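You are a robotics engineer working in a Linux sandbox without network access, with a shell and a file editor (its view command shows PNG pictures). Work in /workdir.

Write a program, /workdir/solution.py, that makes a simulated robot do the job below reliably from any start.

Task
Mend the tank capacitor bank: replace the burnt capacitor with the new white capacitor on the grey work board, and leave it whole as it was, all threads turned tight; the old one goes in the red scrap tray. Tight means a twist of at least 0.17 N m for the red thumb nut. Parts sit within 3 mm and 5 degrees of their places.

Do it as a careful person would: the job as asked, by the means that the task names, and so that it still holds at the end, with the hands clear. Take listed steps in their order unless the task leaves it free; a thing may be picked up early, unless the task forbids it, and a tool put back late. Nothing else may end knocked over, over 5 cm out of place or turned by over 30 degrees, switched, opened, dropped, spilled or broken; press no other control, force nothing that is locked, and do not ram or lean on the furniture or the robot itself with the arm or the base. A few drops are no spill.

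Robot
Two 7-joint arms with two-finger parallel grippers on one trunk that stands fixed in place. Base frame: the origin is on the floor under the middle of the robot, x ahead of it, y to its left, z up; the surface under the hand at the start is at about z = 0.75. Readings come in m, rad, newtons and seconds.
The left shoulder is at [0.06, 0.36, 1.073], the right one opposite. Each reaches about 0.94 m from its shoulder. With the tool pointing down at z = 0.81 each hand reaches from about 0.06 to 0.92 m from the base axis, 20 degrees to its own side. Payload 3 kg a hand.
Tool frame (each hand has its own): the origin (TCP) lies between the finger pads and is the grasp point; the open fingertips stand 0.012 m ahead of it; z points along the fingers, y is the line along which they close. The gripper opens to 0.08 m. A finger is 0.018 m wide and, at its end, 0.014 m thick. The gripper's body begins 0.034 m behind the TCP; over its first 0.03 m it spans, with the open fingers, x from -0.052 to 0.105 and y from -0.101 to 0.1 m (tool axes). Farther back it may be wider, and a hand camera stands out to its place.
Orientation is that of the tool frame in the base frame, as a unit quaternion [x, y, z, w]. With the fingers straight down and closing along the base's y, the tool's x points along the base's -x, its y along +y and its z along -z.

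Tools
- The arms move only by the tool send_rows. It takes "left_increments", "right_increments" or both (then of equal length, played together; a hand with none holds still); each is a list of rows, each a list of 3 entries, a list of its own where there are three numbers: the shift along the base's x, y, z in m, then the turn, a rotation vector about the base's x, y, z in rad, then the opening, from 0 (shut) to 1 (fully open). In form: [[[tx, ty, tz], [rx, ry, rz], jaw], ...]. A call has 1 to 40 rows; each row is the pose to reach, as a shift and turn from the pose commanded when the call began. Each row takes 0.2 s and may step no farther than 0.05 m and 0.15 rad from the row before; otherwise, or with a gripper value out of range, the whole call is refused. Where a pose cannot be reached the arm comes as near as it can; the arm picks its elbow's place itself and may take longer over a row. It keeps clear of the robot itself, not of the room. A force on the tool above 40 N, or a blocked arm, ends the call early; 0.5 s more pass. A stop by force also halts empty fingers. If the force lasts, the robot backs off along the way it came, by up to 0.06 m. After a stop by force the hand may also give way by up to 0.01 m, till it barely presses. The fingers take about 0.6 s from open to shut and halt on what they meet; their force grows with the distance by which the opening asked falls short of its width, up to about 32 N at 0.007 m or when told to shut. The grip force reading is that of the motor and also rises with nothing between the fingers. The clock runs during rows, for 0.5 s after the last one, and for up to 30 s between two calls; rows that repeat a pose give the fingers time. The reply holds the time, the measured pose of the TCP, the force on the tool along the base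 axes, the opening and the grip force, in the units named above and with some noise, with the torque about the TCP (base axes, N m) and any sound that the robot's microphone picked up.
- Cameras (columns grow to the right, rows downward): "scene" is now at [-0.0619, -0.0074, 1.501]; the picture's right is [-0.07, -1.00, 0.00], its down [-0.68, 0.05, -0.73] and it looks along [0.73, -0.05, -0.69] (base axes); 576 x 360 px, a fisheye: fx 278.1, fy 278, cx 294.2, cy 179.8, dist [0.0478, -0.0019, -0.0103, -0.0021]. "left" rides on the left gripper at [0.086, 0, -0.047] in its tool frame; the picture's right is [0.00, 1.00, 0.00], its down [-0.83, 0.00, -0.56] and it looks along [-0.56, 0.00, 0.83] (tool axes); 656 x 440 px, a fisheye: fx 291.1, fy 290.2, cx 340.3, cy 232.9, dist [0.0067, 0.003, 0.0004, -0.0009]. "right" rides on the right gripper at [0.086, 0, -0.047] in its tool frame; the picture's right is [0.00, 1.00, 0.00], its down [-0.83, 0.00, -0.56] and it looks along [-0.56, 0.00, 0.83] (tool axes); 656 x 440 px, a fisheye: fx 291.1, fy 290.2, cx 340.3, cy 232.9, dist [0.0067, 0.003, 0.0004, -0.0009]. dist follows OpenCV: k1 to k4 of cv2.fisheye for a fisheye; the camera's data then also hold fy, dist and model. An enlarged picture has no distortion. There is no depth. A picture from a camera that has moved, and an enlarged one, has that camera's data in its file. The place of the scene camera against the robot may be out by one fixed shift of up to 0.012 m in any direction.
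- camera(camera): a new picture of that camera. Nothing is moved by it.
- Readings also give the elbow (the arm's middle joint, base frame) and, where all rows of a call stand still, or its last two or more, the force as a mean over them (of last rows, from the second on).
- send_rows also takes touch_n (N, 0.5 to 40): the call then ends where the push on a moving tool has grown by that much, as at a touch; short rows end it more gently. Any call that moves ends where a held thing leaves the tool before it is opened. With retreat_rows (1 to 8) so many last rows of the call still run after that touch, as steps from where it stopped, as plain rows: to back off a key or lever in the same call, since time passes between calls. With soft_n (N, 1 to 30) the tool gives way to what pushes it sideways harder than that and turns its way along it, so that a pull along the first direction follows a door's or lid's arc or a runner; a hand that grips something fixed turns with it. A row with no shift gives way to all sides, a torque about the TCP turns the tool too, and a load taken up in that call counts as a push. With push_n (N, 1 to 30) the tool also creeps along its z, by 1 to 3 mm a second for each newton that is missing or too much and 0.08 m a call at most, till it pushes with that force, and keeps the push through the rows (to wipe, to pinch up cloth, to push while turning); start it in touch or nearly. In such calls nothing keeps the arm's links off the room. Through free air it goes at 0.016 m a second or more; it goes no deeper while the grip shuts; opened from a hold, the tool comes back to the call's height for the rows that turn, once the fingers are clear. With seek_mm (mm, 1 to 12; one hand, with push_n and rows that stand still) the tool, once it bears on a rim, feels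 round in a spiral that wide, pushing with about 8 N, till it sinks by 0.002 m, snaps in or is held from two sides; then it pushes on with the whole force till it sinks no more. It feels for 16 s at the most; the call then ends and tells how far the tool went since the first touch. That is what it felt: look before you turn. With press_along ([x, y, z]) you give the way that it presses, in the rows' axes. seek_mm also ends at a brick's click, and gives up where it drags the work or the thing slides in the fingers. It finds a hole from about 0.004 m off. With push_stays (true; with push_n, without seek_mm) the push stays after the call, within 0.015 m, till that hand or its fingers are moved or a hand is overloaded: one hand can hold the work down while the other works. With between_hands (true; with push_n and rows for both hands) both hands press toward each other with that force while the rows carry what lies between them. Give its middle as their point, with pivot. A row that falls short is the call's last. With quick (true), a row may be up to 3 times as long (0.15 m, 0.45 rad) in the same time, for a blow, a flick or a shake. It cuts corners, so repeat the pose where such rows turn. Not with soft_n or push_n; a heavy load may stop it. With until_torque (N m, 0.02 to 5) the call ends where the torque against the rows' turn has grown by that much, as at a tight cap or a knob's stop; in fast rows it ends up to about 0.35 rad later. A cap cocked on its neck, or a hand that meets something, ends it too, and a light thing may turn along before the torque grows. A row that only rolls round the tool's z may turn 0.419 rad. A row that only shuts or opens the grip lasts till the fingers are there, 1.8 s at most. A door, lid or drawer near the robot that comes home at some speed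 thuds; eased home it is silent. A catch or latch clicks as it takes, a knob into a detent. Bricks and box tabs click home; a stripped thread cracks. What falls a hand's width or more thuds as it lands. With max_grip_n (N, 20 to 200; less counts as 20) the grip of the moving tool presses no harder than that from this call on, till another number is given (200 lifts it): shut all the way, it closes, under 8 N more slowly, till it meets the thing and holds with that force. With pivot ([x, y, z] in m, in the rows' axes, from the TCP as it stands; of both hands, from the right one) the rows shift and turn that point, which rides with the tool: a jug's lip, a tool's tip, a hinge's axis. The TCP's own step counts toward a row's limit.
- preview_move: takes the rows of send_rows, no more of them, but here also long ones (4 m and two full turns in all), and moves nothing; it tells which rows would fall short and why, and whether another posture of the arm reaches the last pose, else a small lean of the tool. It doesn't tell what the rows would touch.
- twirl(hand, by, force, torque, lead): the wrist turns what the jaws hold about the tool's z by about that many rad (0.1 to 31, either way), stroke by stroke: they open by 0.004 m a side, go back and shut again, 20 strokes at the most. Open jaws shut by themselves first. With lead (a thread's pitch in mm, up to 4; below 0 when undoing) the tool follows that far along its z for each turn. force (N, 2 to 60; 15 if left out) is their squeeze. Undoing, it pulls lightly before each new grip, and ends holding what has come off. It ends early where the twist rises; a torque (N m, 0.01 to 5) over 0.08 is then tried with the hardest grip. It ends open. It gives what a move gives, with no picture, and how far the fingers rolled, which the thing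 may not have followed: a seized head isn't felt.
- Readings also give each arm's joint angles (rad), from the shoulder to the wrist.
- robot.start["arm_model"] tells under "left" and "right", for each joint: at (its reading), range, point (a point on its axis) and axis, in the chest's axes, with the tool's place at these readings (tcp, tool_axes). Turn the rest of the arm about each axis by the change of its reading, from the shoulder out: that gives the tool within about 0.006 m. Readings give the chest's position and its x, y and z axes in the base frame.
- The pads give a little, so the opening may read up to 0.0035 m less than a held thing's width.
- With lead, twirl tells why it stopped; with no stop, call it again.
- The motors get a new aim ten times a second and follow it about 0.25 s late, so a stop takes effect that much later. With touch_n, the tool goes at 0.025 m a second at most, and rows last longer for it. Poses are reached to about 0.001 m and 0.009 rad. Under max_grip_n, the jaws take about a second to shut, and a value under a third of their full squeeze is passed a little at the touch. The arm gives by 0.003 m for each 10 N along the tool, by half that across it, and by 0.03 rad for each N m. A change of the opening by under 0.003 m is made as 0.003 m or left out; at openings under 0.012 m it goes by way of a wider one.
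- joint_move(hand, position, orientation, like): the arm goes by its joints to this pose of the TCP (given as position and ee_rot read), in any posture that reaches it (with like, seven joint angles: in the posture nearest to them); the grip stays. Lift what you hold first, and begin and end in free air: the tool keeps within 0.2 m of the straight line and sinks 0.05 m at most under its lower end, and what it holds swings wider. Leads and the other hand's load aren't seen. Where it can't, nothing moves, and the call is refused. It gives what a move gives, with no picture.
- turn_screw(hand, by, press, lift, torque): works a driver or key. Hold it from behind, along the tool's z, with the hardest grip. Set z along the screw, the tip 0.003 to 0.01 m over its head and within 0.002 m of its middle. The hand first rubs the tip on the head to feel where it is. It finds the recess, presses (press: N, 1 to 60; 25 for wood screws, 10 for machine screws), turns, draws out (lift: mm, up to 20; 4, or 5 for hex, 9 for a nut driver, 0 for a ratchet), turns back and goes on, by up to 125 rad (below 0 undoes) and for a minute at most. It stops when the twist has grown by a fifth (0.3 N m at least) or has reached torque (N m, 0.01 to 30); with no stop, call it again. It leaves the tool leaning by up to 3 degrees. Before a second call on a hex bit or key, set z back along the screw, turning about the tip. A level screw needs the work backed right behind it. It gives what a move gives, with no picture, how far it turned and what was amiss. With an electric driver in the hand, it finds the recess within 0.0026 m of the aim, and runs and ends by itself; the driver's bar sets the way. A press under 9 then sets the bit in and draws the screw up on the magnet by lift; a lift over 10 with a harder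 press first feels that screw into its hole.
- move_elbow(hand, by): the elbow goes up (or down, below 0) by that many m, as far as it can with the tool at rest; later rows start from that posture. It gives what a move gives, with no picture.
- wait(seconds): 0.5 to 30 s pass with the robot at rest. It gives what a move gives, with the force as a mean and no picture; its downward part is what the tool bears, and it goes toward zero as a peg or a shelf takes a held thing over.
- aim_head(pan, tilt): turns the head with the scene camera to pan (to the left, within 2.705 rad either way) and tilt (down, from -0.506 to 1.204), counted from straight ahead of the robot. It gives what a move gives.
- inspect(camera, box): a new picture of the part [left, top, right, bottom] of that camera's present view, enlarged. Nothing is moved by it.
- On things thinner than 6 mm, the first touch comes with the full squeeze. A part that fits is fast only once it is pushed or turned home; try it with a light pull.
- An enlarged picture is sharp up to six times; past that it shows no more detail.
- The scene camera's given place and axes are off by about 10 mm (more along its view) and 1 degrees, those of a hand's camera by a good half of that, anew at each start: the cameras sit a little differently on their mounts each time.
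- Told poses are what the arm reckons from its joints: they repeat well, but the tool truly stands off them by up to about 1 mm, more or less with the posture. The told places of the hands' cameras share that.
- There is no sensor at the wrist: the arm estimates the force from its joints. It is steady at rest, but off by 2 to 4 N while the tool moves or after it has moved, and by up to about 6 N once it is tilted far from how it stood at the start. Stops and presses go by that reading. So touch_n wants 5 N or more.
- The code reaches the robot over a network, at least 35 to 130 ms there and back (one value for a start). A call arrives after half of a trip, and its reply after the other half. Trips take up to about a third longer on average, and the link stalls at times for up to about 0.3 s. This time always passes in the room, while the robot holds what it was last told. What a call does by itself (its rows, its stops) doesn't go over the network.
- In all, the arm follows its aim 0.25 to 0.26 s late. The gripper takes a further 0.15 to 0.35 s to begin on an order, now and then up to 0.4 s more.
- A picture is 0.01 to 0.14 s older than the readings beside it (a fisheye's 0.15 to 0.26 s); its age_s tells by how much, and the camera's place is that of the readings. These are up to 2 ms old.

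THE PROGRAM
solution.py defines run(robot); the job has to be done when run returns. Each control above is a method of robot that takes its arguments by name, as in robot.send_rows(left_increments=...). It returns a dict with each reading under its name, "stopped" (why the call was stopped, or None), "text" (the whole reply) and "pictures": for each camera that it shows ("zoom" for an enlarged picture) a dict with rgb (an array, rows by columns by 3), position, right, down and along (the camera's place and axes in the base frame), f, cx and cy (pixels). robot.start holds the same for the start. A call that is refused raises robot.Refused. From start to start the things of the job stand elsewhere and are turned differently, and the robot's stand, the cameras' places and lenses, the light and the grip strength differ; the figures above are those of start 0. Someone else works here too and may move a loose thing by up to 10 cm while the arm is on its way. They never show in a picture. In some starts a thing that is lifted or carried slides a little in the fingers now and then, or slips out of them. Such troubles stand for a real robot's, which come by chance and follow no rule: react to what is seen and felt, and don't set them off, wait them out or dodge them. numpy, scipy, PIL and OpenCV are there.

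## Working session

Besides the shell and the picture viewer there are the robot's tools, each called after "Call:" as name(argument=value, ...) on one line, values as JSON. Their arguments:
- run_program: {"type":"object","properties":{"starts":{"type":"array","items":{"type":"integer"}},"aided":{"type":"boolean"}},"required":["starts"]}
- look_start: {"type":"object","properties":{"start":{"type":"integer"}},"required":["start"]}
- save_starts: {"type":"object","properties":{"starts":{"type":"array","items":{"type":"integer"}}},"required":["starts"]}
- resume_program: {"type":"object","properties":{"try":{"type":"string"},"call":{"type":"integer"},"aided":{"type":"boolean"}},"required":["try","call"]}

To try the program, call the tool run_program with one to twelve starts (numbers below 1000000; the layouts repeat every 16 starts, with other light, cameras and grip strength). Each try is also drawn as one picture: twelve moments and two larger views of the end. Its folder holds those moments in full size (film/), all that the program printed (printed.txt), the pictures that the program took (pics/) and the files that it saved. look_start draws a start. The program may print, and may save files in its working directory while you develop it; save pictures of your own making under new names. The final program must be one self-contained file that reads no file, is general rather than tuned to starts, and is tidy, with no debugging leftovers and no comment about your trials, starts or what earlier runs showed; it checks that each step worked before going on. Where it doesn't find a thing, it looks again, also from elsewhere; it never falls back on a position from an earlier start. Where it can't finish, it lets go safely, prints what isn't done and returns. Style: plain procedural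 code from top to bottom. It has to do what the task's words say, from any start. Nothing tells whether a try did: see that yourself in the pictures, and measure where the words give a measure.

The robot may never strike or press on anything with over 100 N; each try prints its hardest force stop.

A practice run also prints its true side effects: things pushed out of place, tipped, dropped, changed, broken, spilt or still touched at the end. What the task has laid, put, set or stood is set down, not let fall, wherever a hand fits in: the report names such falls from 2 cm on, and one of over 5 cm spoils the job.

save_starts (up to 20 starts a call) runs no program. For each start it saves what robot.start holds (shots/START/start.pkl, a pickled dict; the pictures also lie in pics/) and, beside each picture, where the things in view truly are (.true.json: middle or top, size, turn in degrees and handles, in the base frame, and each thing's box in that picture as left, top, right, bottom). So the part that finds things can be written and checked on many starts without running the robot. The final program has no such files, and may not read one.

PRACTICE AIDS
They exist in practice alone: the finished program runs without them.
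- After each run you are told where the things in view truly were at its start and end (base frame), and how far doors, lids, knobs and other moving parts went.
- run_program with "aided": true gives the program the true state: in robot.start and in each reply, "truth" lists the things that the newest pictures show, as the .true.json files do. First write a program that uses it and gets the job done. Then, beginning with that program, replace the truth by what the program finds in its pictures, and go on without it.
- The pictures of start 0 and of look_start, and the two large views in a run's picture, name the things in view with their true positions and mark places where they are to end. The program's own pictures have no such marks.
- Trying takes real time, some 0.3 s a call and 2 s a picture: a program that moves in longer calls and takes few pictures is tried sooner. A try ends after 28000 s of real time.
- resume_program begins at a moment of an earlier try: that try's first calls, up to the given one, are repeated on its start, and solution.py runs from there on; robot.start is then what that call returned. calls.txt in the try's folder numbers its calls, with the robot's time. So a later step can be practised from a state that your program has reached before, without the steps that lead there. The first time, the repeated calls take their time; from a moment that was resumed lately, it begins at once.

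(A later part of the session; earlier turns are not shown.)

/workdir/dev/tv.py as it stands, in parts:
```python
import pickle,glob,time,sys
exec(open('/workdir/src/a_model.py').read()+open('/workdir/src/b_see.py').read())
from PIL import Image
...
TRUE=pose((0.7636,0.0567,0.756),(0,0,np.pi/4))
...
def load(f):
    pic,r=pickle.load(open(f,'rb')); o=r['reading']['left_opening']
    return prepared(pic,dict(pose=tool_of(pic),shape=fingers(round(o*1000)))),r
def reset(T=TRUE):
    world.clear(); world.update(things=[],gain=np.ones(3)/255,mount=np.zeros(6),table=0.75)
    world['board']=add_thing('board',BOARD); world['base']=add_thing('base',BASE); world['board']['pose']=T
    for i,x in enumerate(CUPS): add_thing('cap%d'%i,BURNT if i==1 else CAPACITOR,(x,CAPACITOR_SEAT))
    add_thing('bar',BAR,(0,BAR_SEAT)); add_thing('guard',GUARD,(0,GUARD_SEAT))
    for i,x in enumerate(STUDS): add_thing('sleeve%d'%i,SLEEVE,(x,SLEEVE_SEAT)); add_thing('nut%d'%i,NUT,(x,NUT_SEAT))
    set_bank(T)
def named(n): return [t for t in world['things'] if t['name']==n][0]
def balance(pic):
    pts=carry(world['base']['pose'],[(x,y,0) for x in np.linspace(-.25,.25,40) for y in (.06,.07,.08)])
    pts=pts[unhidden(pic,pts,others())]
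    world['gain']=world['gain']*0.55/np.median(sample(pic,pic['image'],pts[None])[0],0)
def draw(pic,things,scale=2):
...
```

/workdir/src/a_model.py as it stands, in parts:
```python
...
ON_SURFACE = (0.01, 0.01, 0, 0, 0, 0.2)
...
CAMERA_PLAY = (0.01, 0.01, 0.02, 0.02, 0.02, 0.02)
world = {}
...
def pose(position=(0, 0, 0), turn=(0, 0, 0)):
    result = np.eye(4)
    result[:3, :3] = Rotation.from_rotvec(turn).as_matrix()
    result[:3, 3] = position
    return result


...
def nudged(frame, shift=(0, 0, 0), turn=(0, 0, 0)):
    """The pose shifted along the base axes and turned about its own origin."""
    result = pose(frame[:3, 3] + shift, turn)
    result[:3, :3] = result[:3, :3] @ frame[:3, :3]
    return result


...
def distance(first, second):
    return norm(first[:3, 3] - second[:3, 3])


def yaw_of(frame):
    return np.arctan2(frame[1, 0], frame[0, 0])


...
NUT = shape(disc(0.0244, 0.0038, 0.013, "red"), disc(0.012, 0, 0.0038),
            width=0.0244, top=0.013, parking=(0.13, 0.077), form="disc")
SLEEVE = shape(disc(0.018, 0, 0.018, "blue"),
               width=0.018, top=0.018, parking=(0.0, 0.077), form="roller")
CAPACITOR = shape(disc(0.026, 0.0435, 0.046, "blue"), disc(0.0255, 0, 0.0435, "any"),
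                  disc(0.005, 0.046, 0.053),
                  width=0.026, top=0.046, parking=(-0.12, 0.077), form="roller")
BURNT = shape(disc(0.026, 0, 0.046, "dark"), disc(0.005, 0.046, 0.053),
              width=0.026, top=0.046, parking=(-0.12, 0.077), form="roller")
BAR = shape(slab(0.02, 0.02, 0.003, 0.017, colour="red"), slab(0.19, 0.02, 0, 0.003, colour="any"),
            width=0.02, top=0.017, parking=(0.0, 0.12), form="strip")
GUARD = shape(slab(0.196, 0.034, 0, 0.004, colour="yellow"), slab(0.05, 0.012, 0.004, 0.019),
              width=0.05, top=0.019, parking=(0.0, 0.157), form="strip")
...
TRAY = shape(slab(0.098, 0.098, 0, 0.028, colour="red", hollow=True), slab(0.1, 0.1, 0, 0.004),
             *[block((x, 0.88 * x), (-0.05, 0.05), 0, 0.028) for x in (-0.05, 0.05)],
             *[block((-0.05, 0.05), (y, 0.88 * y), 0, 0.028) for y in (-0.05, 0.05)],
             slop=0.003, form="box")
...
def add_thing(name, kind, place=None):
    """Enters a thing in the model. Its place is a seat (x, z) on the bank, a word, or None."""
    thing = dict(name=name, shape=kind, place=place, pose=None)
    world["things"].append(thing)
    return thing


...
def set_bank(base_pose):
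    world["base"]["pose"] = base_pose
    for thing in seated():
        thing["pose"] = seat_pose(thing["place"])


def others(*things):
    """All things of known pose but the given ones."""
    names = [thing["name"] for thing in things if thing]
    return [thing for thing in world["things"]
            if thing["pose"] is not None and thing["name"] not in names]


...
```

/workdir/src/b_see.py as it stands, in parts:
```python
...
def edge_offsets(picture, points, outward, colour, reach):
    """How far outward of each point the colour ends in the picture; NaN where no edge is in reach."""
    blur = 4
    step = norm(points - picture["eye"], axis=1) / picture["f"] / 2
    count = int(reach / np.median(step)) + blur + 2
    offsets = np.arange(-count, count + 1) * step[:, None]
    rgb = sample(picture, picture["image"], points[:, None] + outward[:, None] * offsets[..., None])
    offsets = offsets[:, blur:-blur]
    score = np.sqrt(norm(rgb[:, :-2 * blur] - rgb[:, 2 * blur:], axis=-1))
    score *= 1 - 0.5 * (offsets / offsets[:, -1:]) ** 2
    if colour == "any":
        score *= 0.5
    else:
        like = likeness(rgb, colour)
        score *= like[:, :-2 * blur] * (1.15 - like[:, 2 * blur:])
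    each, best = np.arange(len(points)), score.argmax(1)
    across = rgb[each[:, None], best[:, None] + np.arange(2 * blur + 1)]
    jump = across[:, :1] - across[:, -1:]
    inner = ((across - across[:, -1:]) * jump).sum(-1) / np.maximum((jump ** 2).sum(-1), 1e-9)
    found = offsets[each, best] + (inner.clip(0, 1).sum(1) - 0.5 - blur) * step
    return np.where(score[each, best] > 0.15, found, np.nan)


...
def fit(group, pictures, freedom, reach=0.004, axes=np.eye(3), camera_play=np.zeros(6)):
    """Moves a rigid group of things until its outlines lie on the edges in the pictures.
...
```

View /workdir/m.png

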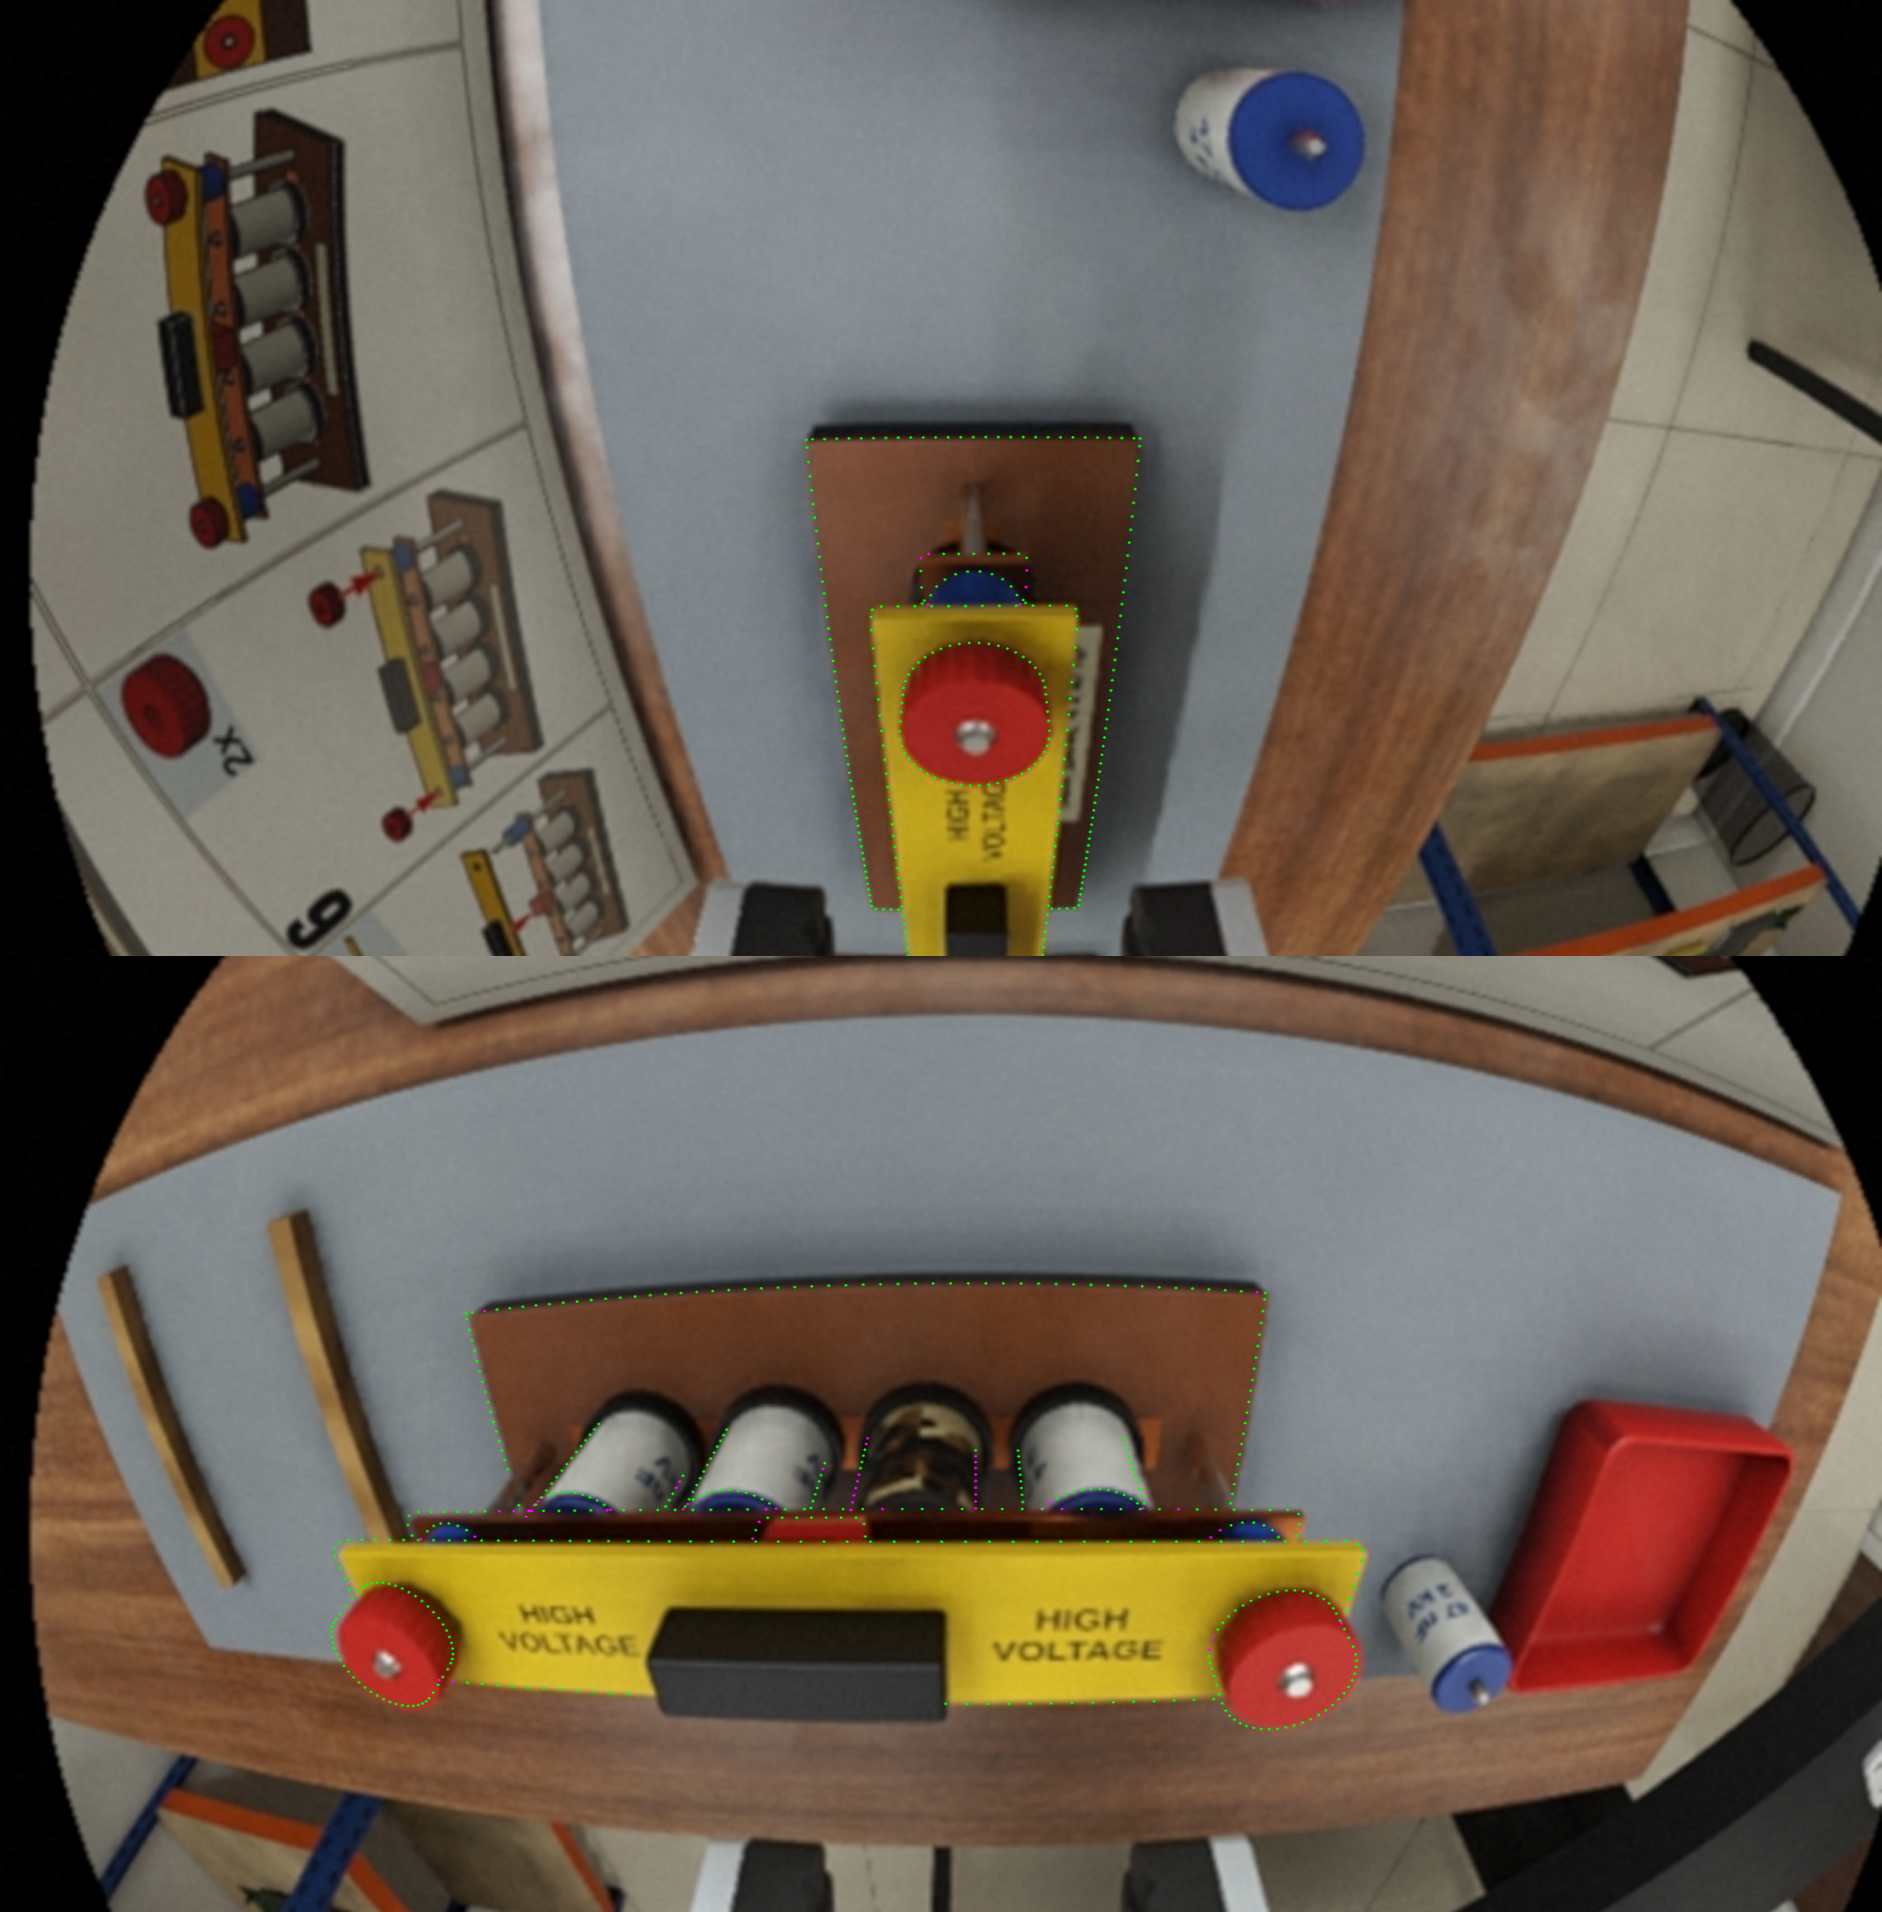

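```bash
cd /workdir; python - <<'E'
s=open('src/b_see.py').read()
s=s.replace('''    score = np.sqrt(norm(rgb[:, :-2 * blur] - rgb[:, 2 * blur:], axis=-1))
''','''    tint = rgb if colour in ("any", "dark") else rgb - CH*rgb.mean(-1, keepdims=True)
    score = np.sqrt(norm(tint[:, :-2 * blur] - tint[:, 2 * blur:], axis=-1))
''').replace("across = rgb[each","across = tint[each")
open('src/b_see.py','w').write(s)
E
cat > dev/tv_cal.py <<'E'
exec(open('/workdir/dev/tv.py').read())
CH=float(sys.argv[1]) if len(sys.argv)>1 else 1
out={}; R={}
for s in (2,6,7,9,13):
    reset(nudged(TRUE,(0.004,-0.003,0),(0,0,0.02))); t0=time.time()
    p,r=load(f'runs/010_start{s}/c0.pkl'); balance(p); pics=[]
    for k in [0,1,3,4,6]:
        pics.append(load(f'runs/010_start{s}/c{k}.pkl')[0])
        group=[world['base'],named('guard'),named('nut0'),named('nut1')]
        T,share=fit(group,pics,(0.02,0.02,0,0,0,0.1),0.016,camera_play=CAMERA_PLAY); set_bank(T)
    m=world['mount']; print(s,(m[:3]*1e3).round(2),np.degrees(m[3:]).round(2),((T-TRUE)[:3,3]*1e3).round(2),round(np.degrees(yaw_of(T))-45,2),round(share,2))
    out[s]=(world['mount'],T,world['gain'])
    for name,g in (('base',[world['base']]),('guard',[named('guard')]),('nuts',[named('nut0'),named('nut1')]),('all',group)):
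        for k in range(10):
            p=load(f'runs/010_start{s}/c{k}.pkl')[0]; g=[named(t['name']) for t in g]
            F,share=fit(g,[p],(0.003,0.003,0,0,0,0.03)); D=inv(g[0]['pose'])@F; R.setdefault(name,[]).append([D[0,3]*1e3,D[1,3]*1e3,np.degrees(yaw_of(D)),share or 0])
for name,res in R.items():
    res=np.array(res); print('   ',name,res.mean(0).round(2),res.std(0).round(2),abs(res).max(0).round(2),res[:,3].min().round(2))
print(np.array(R['base']).reshape(5,10,4).mean(0).T.round(2))
pickle.dump(out,open('dev/cal.pkl','wb'))
E
python dev/tv_cal.py 0; python dev/tv_cal.py 1
```

```text
2 [  4.73   6.25 -19.75] [ 0.11 -0.   -0.46] [-1.09  1.07  0.  ] 0.13 0.9
6 [10.21 -0.43 -2.48] [-0.33  0.2  -0.18] [ 0.36 -0.37 -0.  ] -0.03 0.96
7 [-5.01  1.87  1.13] [ 0.14 -0.09 -0.56] [1.12 0.53 0.  ] -0.13 0.96
9 [-9.72 -3.74  4.44] [-0.57  0.18  0.31] [ 0.31 -1.01  0.  ] -0.03 0.97
13 [-6.93 -1.35  8.97] [-0.45 -0.51 -0.28] [-0.99 -0.18 -0.  ] -0.09 0.96
    base [-0.05 -0.11  0.06  0.99] [0.3  0.56 0.1  0.02] [1.18 2.45 0.29 1.  ] 0.93
    guard [ 0.15 -0.05 -0.02  0.94] [0.43 0.22 0.1  0.09] [1.4  0.69 0.31 1.  ] 0.61
    nuts [ 0.    0.03 -0.03  0.97] [0.28 0.21 0.2  0.06] [1.22 0.64 0.76 1.  ] 0.72
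    all [-0.01  0.02  0.03  0.97] [0.24 0.17 0.07 0.04] [1.25 0.58 0.28 1.  ] 0.76
[[-0.14 -0.38 -0.12  0.26  0.02 -0.18  0.04 -0.23  0.09  0.16]
 [-0.11  0.12  0.22  0.05  0.01 -0.03  0.12 -1.55  0.04  0.04]
 [ 0.09 -0.02  0.06  0.15  0.03  0.04 -0.01  0.1  -0.    0.15]
 [ 1.    1.    1.    1.    1.    0.99  0.99  0.95  1.    1.  ]]
2 [  5.05   6.21 -19.29] [ 0.1  -0.18 -0.47] [-1.14  1.05  0.  ] 0.11 0.91
6 [10.35 -0.5  -2.16] [-0.34  0.11 -0.2 ] [ 0.32 -0.37  0.  ] -0.01 0.96
7 [-4.84  1.9   1.38] [ 0.15 -0.2  -0.55] [ 1.08  0.5  -0.  ] -0.13 0.96
9 [-9.56 -3.76  4.67] [-0.58  0.08  0.31] [ 0.29 -1.04 -0.  ] -0.04 0.97
13 [-6.82 -1.36  9.22] [-0.45 -0.59 -0.28] [-1.06 -0.22 -0.  ] -0.08 0.97
    base [-0.04  0.1   0.05  1.  ] [0.26 0.2  0.05 0.  ] [1.1  0.56 0.18 1.  ] 0.98
    guard [ 0.17 -0.05 -0.02  0.94] [0.41 0.23 0.1  0.08] [1.43 0.7  0.31 1.  ] 0.63
    nuts [ 0.05 -0.02 -0.02  0.97] [0.27 0.21 0.14 0.06] [1.28 0.61 0.6  1.  ] 0.72
    all [0.01 0.03 0.02 0.97] [0.23 0.16 0.06 0.04] [1.22 0.62 0.26 1.  ] 0.77
[[-0.15 -0.05 -0.05  0.01 -0.04  0.21 -0.21 -0.17  0.12 -0.06]
 [ 0.03  0.13  0.32  0.17 -0.03 -0.06  0.1   0.09  0.03  0.16]
 [ 0.08  0.1   0.06  0.04  0.    0.01 -0.01  0.09  0.03  0.06]
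 [ 1.    1.    1.    1.    1.    1.    0.99  1.    1.    1.  ]]
```

```bash
cd /workdir; sed -i 's/rgb - CH\*rgb.mean/rgb - rgb.mean/' src/b_see.py; cat >> dev/tv.py <<'E'
KIND={'white capacitor':CAPACITOR,'burnt capacitor':BURNT,'blue spacer sleeve':SLEEVE,'red thumb nut':NUT,'copper bus bar':BAR,'yellow guard':GUARD,'red scrap tray':TRAY}
def from_truth(s,r,cal):
    reset(cal[s][1]); world['mount'],world['gain']=cal[s][0],cal[s][2]; world['things']=world['things'][:2]; off=(cal[s][1]-TRUE)[:3,3]
    for i,t in enumerate(r['truth']):
        if t['name'] in KIND and 'centre' in t:
            th=add_thing(t['name']+str(i),KIND[t['name']]); th['pose']=pose(np.r_[t['centre'][:2],t['foot_top_z'][0]]+off,(0,0,np.radians(t['yaw']))); th['tilt']=t['tilt']; th['kind']=t['name']
E
cat > dev/t2.py <<'E'
exec(open('/workdir/dev/tv.py').read())
cal=pickle.load(open('dev/cal.pkl','rb')); R={}; low=[]
for s in (2,6,7,9,13):
    for f in sorted(glob.glob(f'runs/007_start{s}/p*.pkl')):
        tag=f.split('/')[-1][5:-4]
        if '_z' in tag or not tag.endswith(('over','done','left','aim','open','tray','cap','above','end')): continue
        from_truth(s,pickle.load(open(f,'rb'))[1],cal); p,r=load(f)
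        for t in others(world['board']):
            F,share=fit([t],[p],ON_SURFACE)
            if share is None: continue
            kind=t.get('kind','base'); d=distance(t['pose'],p['hand']['pose']); 
            where='held' if d<0.05 and tag.endswith(('aim','tray')) else 'bank' if 0.765<t['pose'][2,3] else 'loose'
            near='near' if norm((t['pose']-p['hand']['pose'])[:2,3])<0.02 else 'far'
            if kind=='base': near='near' if d<0.19 else 'far'
            R.setdefault((kind,where,near),[]).append((share,distance(F,t['pose'])*1e3))
            if share<0.55 and (where=='loose' or near=='near') and t.get('tilt',0)<5: low.append((s,f[-30:],kind,where,near,round(share,2),round(d,2)))
for k in sorted(R):
    a=np.array(R[k]); print(k,len(a),'share',np.percentile(a[:,0],[0,5,25,50]).round(2),'err',np.percentile(a[:,1],[50,95,100]).round(1))
print(len(low))
for l in low[:60]: print(l)
E
time python dev/t2.py
```

```text
('base', 'loose', 'far') 80 share [0.04 0.92 0.96 0.98] err [ 1.7  4.4 15.6]
('base', 'loose', 'near') 130 share [0.08 0.92 0.98 1.  ] err [ 0.9  2.8 18.5]
('blue spacer sleeve', 'bank', 'far') 113 share [0.   0.07 0.73 0.97] err [1.5 4.5 5.4]
('blue spacer sleeve', 'bank', 'near') 29 share [0.76 0.77 0.82 0.88] err [0.9 2.6 3.6]
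('blue spacer sleeve', 'held', 'near') 13 share [0.   0.   0.95 1.  ] err [0.5 1.2 1.5]
('blue spacer sleeve', 'loose', 'far') 97 share [0.56 0.98 1.   1.  ] err [1.  2.7 5.8]
('blue spacer sleeve', 'loose', 'near') 20 share [1. 1. 1. 1.] err [0.9 2.1 2.1]
('burnt capacitor', 'bank', 'far') 44 share [0.29 0.47 0.64 0.71] err [ 4.6 12.7 13.1]
('burnt capacitor', 'bank', 'near') 15 share [0.45 0.48 0.55 0.63] err [ 9.4 11.7 12.3]
('burnt capacitor', 'held', 'near') 5 share [0.77 0.77 0.77 0.78] err [0.4 0.9 1. ]
('burnt capacitor', 'loose', 'far') 80 share [0.   0.13 0.82 0.91] err [ 1.2 14.2 21. ]
('burnt capacitor', 'loose', 'near') 5 share [0.6  0.66 0.92 0.99] err [0.9 1.4 1.5]
('copper bus bar', 'bank', 'far') 100 share [0.31 0.58 0.81 0.92] err [1.5 4.9 5.5]
('copper bus bar', 'bank', 'near') 22 share [0.43 0.66 0.86 0.95] err [1.2 3.  4.1]
('copper bus bar', 'held', 'near') 4 share [0.99 0.99 0.99 0.99] err [0.7 1.8 2. ]
('copper bus bar', 'loose', 'far') 53 share [0.81 0.85 0.96 0.98] err [0.9 1.8 2.8]
('copper bus bar', 'loose', 'near') 15 share [0.92 0.93 0.95 0.97] err [1.1 2.1 2.3]
('red scrap tray', 'loose', 'far') 97 share [0.95 0.96 0.98 0.99] err [ 2.8  9.4 11.3]
('red scrap tray', 'loose', 'near') 10 share [1. 1. 1. 1.] err [0.8 1.7 1.9]
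('red thumb nut', 'bank', 'far') 39 share [0.48 0.9  1.   1.  ] err [ 1.6  5.5 10.1]
('red thumb nut', 'bank', 'near') 27 share [0.95 0.97 1.   1.  ] err [0.8 3.  4.7]
('red thumb nut', 'held', 'near') 9 share [0.85 0.89 0.98 1.  ] err [0.7 1.3 1.5]
('red thumb nut', 'loose', 'far') 265 share [0.06 1.   1.   1.  ] err [1.2 3.2 6.2]
('red thumb nut', 'loose', 'near') 20 share [1. 1. 1. 1.] err [1.5 2.7 3.4]
('white capacitor', 'bank', 'far') 580 share [0.   0.36 0.61 0.73] err [ 1.2  6.4 14.7]
('white capacitor', 'bank', 'near') 48 share [0.37 0.38 0.54 0.68] err [ 0.9 10.8 12.5]
('white capacitor', 'held', 'near') 5 share [0.65 0.68 0.83 0.84] err [0.8 0.8 0.8]
('white capacitor', 'loose', 'far') 93 share [0.   0.14 0.89 0.93] err [ 1.3  5.  17.5]
('white capacitor', 'loose', 'near') 10 share [0.66 0.66 0.69 0.74] err [1.  1.6 1.6]
('yellow guard', 'bank', 'far') 70 share [0.57 0.67 0.84 0.96] err [ 1.5 12.5 15.7]
('yellow guard', 'bank', 'near') 10 share [0.6  0.69 0.83 0.87] err [1.6 4.1 4.1]
('yellow guard', 'held', 'near') 5 share [0.83 0.87 1.   1.  ] err [0.6 0.9 0.9]
('yellow guard', 'loose', 'far') 68 share [0.99 1.   1.   1.  ] err [1.3 2.8 4.4]
('yellow guard', 'loose', 'near') 10 share [0.77 0.82 0.9  0.94] err [0.9 1.3 1.3]
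33
(2, 's/007_start2/p062_bar_over.pkl', 'white capacitor', 'bank', 'near', np.float64(0.38), np.float64(0.12))
(2, '007_start2/p071_burnt_over.pkl', 'burnt capacitor', 'bank', 'near', np.float64(0.52), np.float64(0.12))
(2, '7_start2/p097_sleeve2_over.pkl', 'red thumb nut', 'loose', 'far', np.float64(0.48), np.float64(0.14))
(6, '/007_start6/p021_nut_above.pkl', 'white capacitor', 'loose', 'far', np.float64(0.43), np.float64(0.3))
(6, 's/007_start6/p062_bar_over.pkl', 'white capacitor', 'bank', 'near', np.float64(0.38), np.float64(0.12))
(6, '007_start6/p071_burnt_over.pkl', 'burnt capacitor', 'bank', 'near', np.float64(0.5), np.float64(0.12))
(6, 's/007_start6/p096_bar_done.pkl', 'white capacitor', 'bank', 'near', np.float64(0.51), np.float64(0.12))
(6, '7_start6/p105_sleeve2_over.pkl', 'burnt capacitor', 'loose', 'far', np.float64(0.0), np.float64(0.46))
(6, 'ns/007_start6/p144_nut_aim.pkl', 'blue spacer sleeve', 'held', 'near', np.float64(0.0), np.float64(0.05))
(6, 'ns/007_start6/p144_nut_aim.pkl', 'red thumb nut', 'loose', 'far', np.float64(0.06), np.float64(0.17))
(6, 'runs/007_start6/p150_end.pkl', 'base', 'loose', 'far', np.float64(0.36), np.float64(0.25))
(7, 's/007_start7/p042_bar_over.pkl', 'white capacitor', 'bank', 'near', np.float64(0.48), np.float64(0.12))
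(7, '007_start7/p051_burnt_over.pkl', 'burnt capacitor', 'bank', 'near', np.float64(0.53), np.float64(0.12))
(7, 's/007_start7/p076_bar_done.pkl', 'white capacitor', 'bank', 'near', np.float64(0.45), np.float64(0.12))
(7, '7_start7/p085_sleeve2_over.pkl', 'burnt capacitor', 'loose', 'far', np.float64(0.0), np.float64(0.46))
(7, '/007_start7/p101_nut2_over.pkl', 'burnt capacitor', 'loose', 'far', np.float64(0.15), np.float64(0.4))
(9, 's/007_start9/p042_bar_over.pkl', 'white capacitor', 'bank', 'near', np.float64(0.42), np.float64(0.12))
(9, 's/007_start9/p076_bar_done.pkl', 'white capacitor', 'bank', 'near', np.float64(0.41), np.float64(0.12))
(9, 's/007_start9/p076_bar_done.pkl', 'white capacitor', 'bank', 'near', np.float64(0.37), np.float64(0.12))
(9, '7_start9/p085_sleeve2_over.pkl', 'burnt capacitor', 'loose', 'far', np.float64(0.0), np.float64(0.46))
(9, '/007_start9/p101_nut2_over.pkl', 'burnt capacitor', 'loose', 'far', np.float64(0.13), np.float64(0.4))
(9, 'ns/007_start9/p124_nut_aim.pkl', 'blue spacer sleeve', 'held', 'near', np.float64(0.0), np.float64(0.05))
(9, 's/007_start9/p136_nut_done.pkl', 'base', 'loose', 'near', np.float64(0.08), np.float64(0.16))
(9, 'runs/007_start9/p137_end.pkl', 'base', 'loose', 'far', np.float64(0.04), np.float64(0.25))
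(13, '/007_start13/p042_bar_over.pkl', 'white capacitor', 'bank', 'near', np.float64(0.4), np.float64(0.12))
(13, '07_start13/p051_burnt_over.pkl', 'burnt capacitor', 'bank', 'near', np.float64(0.45), np.float64(0.12))
(13, '/007_start13/p068_new_done.pkl', 'burnt capacitor', 'loose', 'far', np.float64(0.54), np.float64(0.27))
(13, '/007_start13/p076_bar_done.pkl', 'white capacitor', 'bank', 'near', np.float64(0.38), np.float64(0.12))
(13, '/007_start13/p076_bar_done.pkl', 'white capacitor', 'bank', 'near', np.float64(0.37), np.float64(0.12))
(13, '007_start13/p098_guard_aim.pkl', 'white capacitor', 'bank', 'near', np.float64(0.39), np.float64(0.11))
(13, '007_start13/p101_nut2_over.pkl', 'burnt capacitor', 'loose', 'far', np.float64(0.05), np.float64(0.4))
(13, 's/007_start13/p124_nut_aim.pkl', 'blue spacer sleeve', 'held', 'near', np.float64(0.0), np.float64(0.05))
(13, 'runs/007_start13/p130_end.pkl', 'base', 'loose', 'far', np.float64(0.43), np.float64(0.25))
real	0m23.945s
user	0m23.417s
sys	0m0.112s
```

```bash
cd /workdir; cat > dev/t3.py <<'E'
exec(open('/workdir/dev/tv.py').read())
cal=pickle.load(open('dev/cal.pkl','rb')); ims=[]
for a in sys.argv[1:]:
    s,n=map(int,a.split(':')); f=[x for x in glob.glob(f'runs/007_start{s}/p{n:03d}_*.pkl') if '_z' not in x[-8:]][0]
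    r=pickle.load(open(f,'rb'))[1]; from_truth(s,r,cal); p,r=load(f)
    print(f,[(t['centre'],t['yaw']) for t in r['truth'] if t['name'].endswith('base') and 'centre' in t])
    ims.append(cv2.resize(draw(p,others(world['board']),3),(984,660),interpolation=cv2.INTER_AREA))
Image.fromarray(np.vstack([np.hstack(ims[i:i+2]) for i in range(0,len(ims),2)])).save('m.png')
E
python dev/t3.py 9:136 6:144 2:97 9:42 13:68 13:51; grep -h "nut_done\|_end" runs/007_start*/log.txt | grep -o "capbas[^;]*" | tr '\n' ';'
```

```text
runs/007_start9/p136_nut_done.pkl [([0.82, 0.039, 0.806], -124.0)]
runs/007_start6/p144_nut_aim.pkl [([0.762, 0.057, 0.806], -135.0)]
runs/007_start2/p097_sleeve2_over.pkl [([0.764, 0.056, 0.806], -135.0)]
runs/007_start9/p042_bar_over.pkl [([0.764, 0.056, 0.806], -135.0)]
runs/007_start13/p068_new_done.pkl [([0.764, 0.057, 0.806], -135.0)]
runs/007_start13/p051_burnt_over.pkl [([0.764, 0.057, 0.806], -135.0)]
capbas [-3.0, 0.8, 806.0] y-135.0 t0;capbas [-0.2, 19.2, 806.0] y-150.0 t0;capbas [-0.2, 19.2, 806.0] y-150.0 t0;capbas [-0.2, 0.8, 806.0] y-135.0 t0;capbas [1.9, 0.1, 806.0] y-135.0 t0;capbas [1.9, 0.1, 806.0] y-135.0 t0;capbas [0.5, 0.1, 806.0] y-135.0 t0;capbas [0.5, 0.1, 806.0] y-135.0 t0;capbas [0.5, 0.1, 806.0] y-135.0 t0;capbas [-3.7, 0.1, 806.0] y-135.0 t0;capbas [36.6, -4.9, 806.0] y-127.0 t0;capbas [36.6, -4.9, 806.0] y-127.0 t0;capbas [-0.9, -1.3, 806.0] y-135.0 t0;capbas [-0.9, 18.5, 806.0] y-151.0 t0;capbas [-0.9, 18.5, 806.0] y-151.0 t0;capbas [-0.2, -0.6, 806.0] y-135.0 t0;capbas [-0.2, -0.6, 806.0] y-135.0 t0;capbas [-0.2, -0.6, 806.0] y-135.0 t0;capbas [-0.9, 0.1, 806.0] y-135.0 t0;capbas [1.2, -0.6, 806.0] y-135.0 t0;capbas [1.2, -0.6, 806.0] y-135.0 t0;capbas [-0.2, -0.6, 806.0] y-136.0 t0;capbas [27.4, 52.4, 806.0] y-124.0 t0;capbas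 [27.4, 52.4, 806.0] y-124.0 t0;
```

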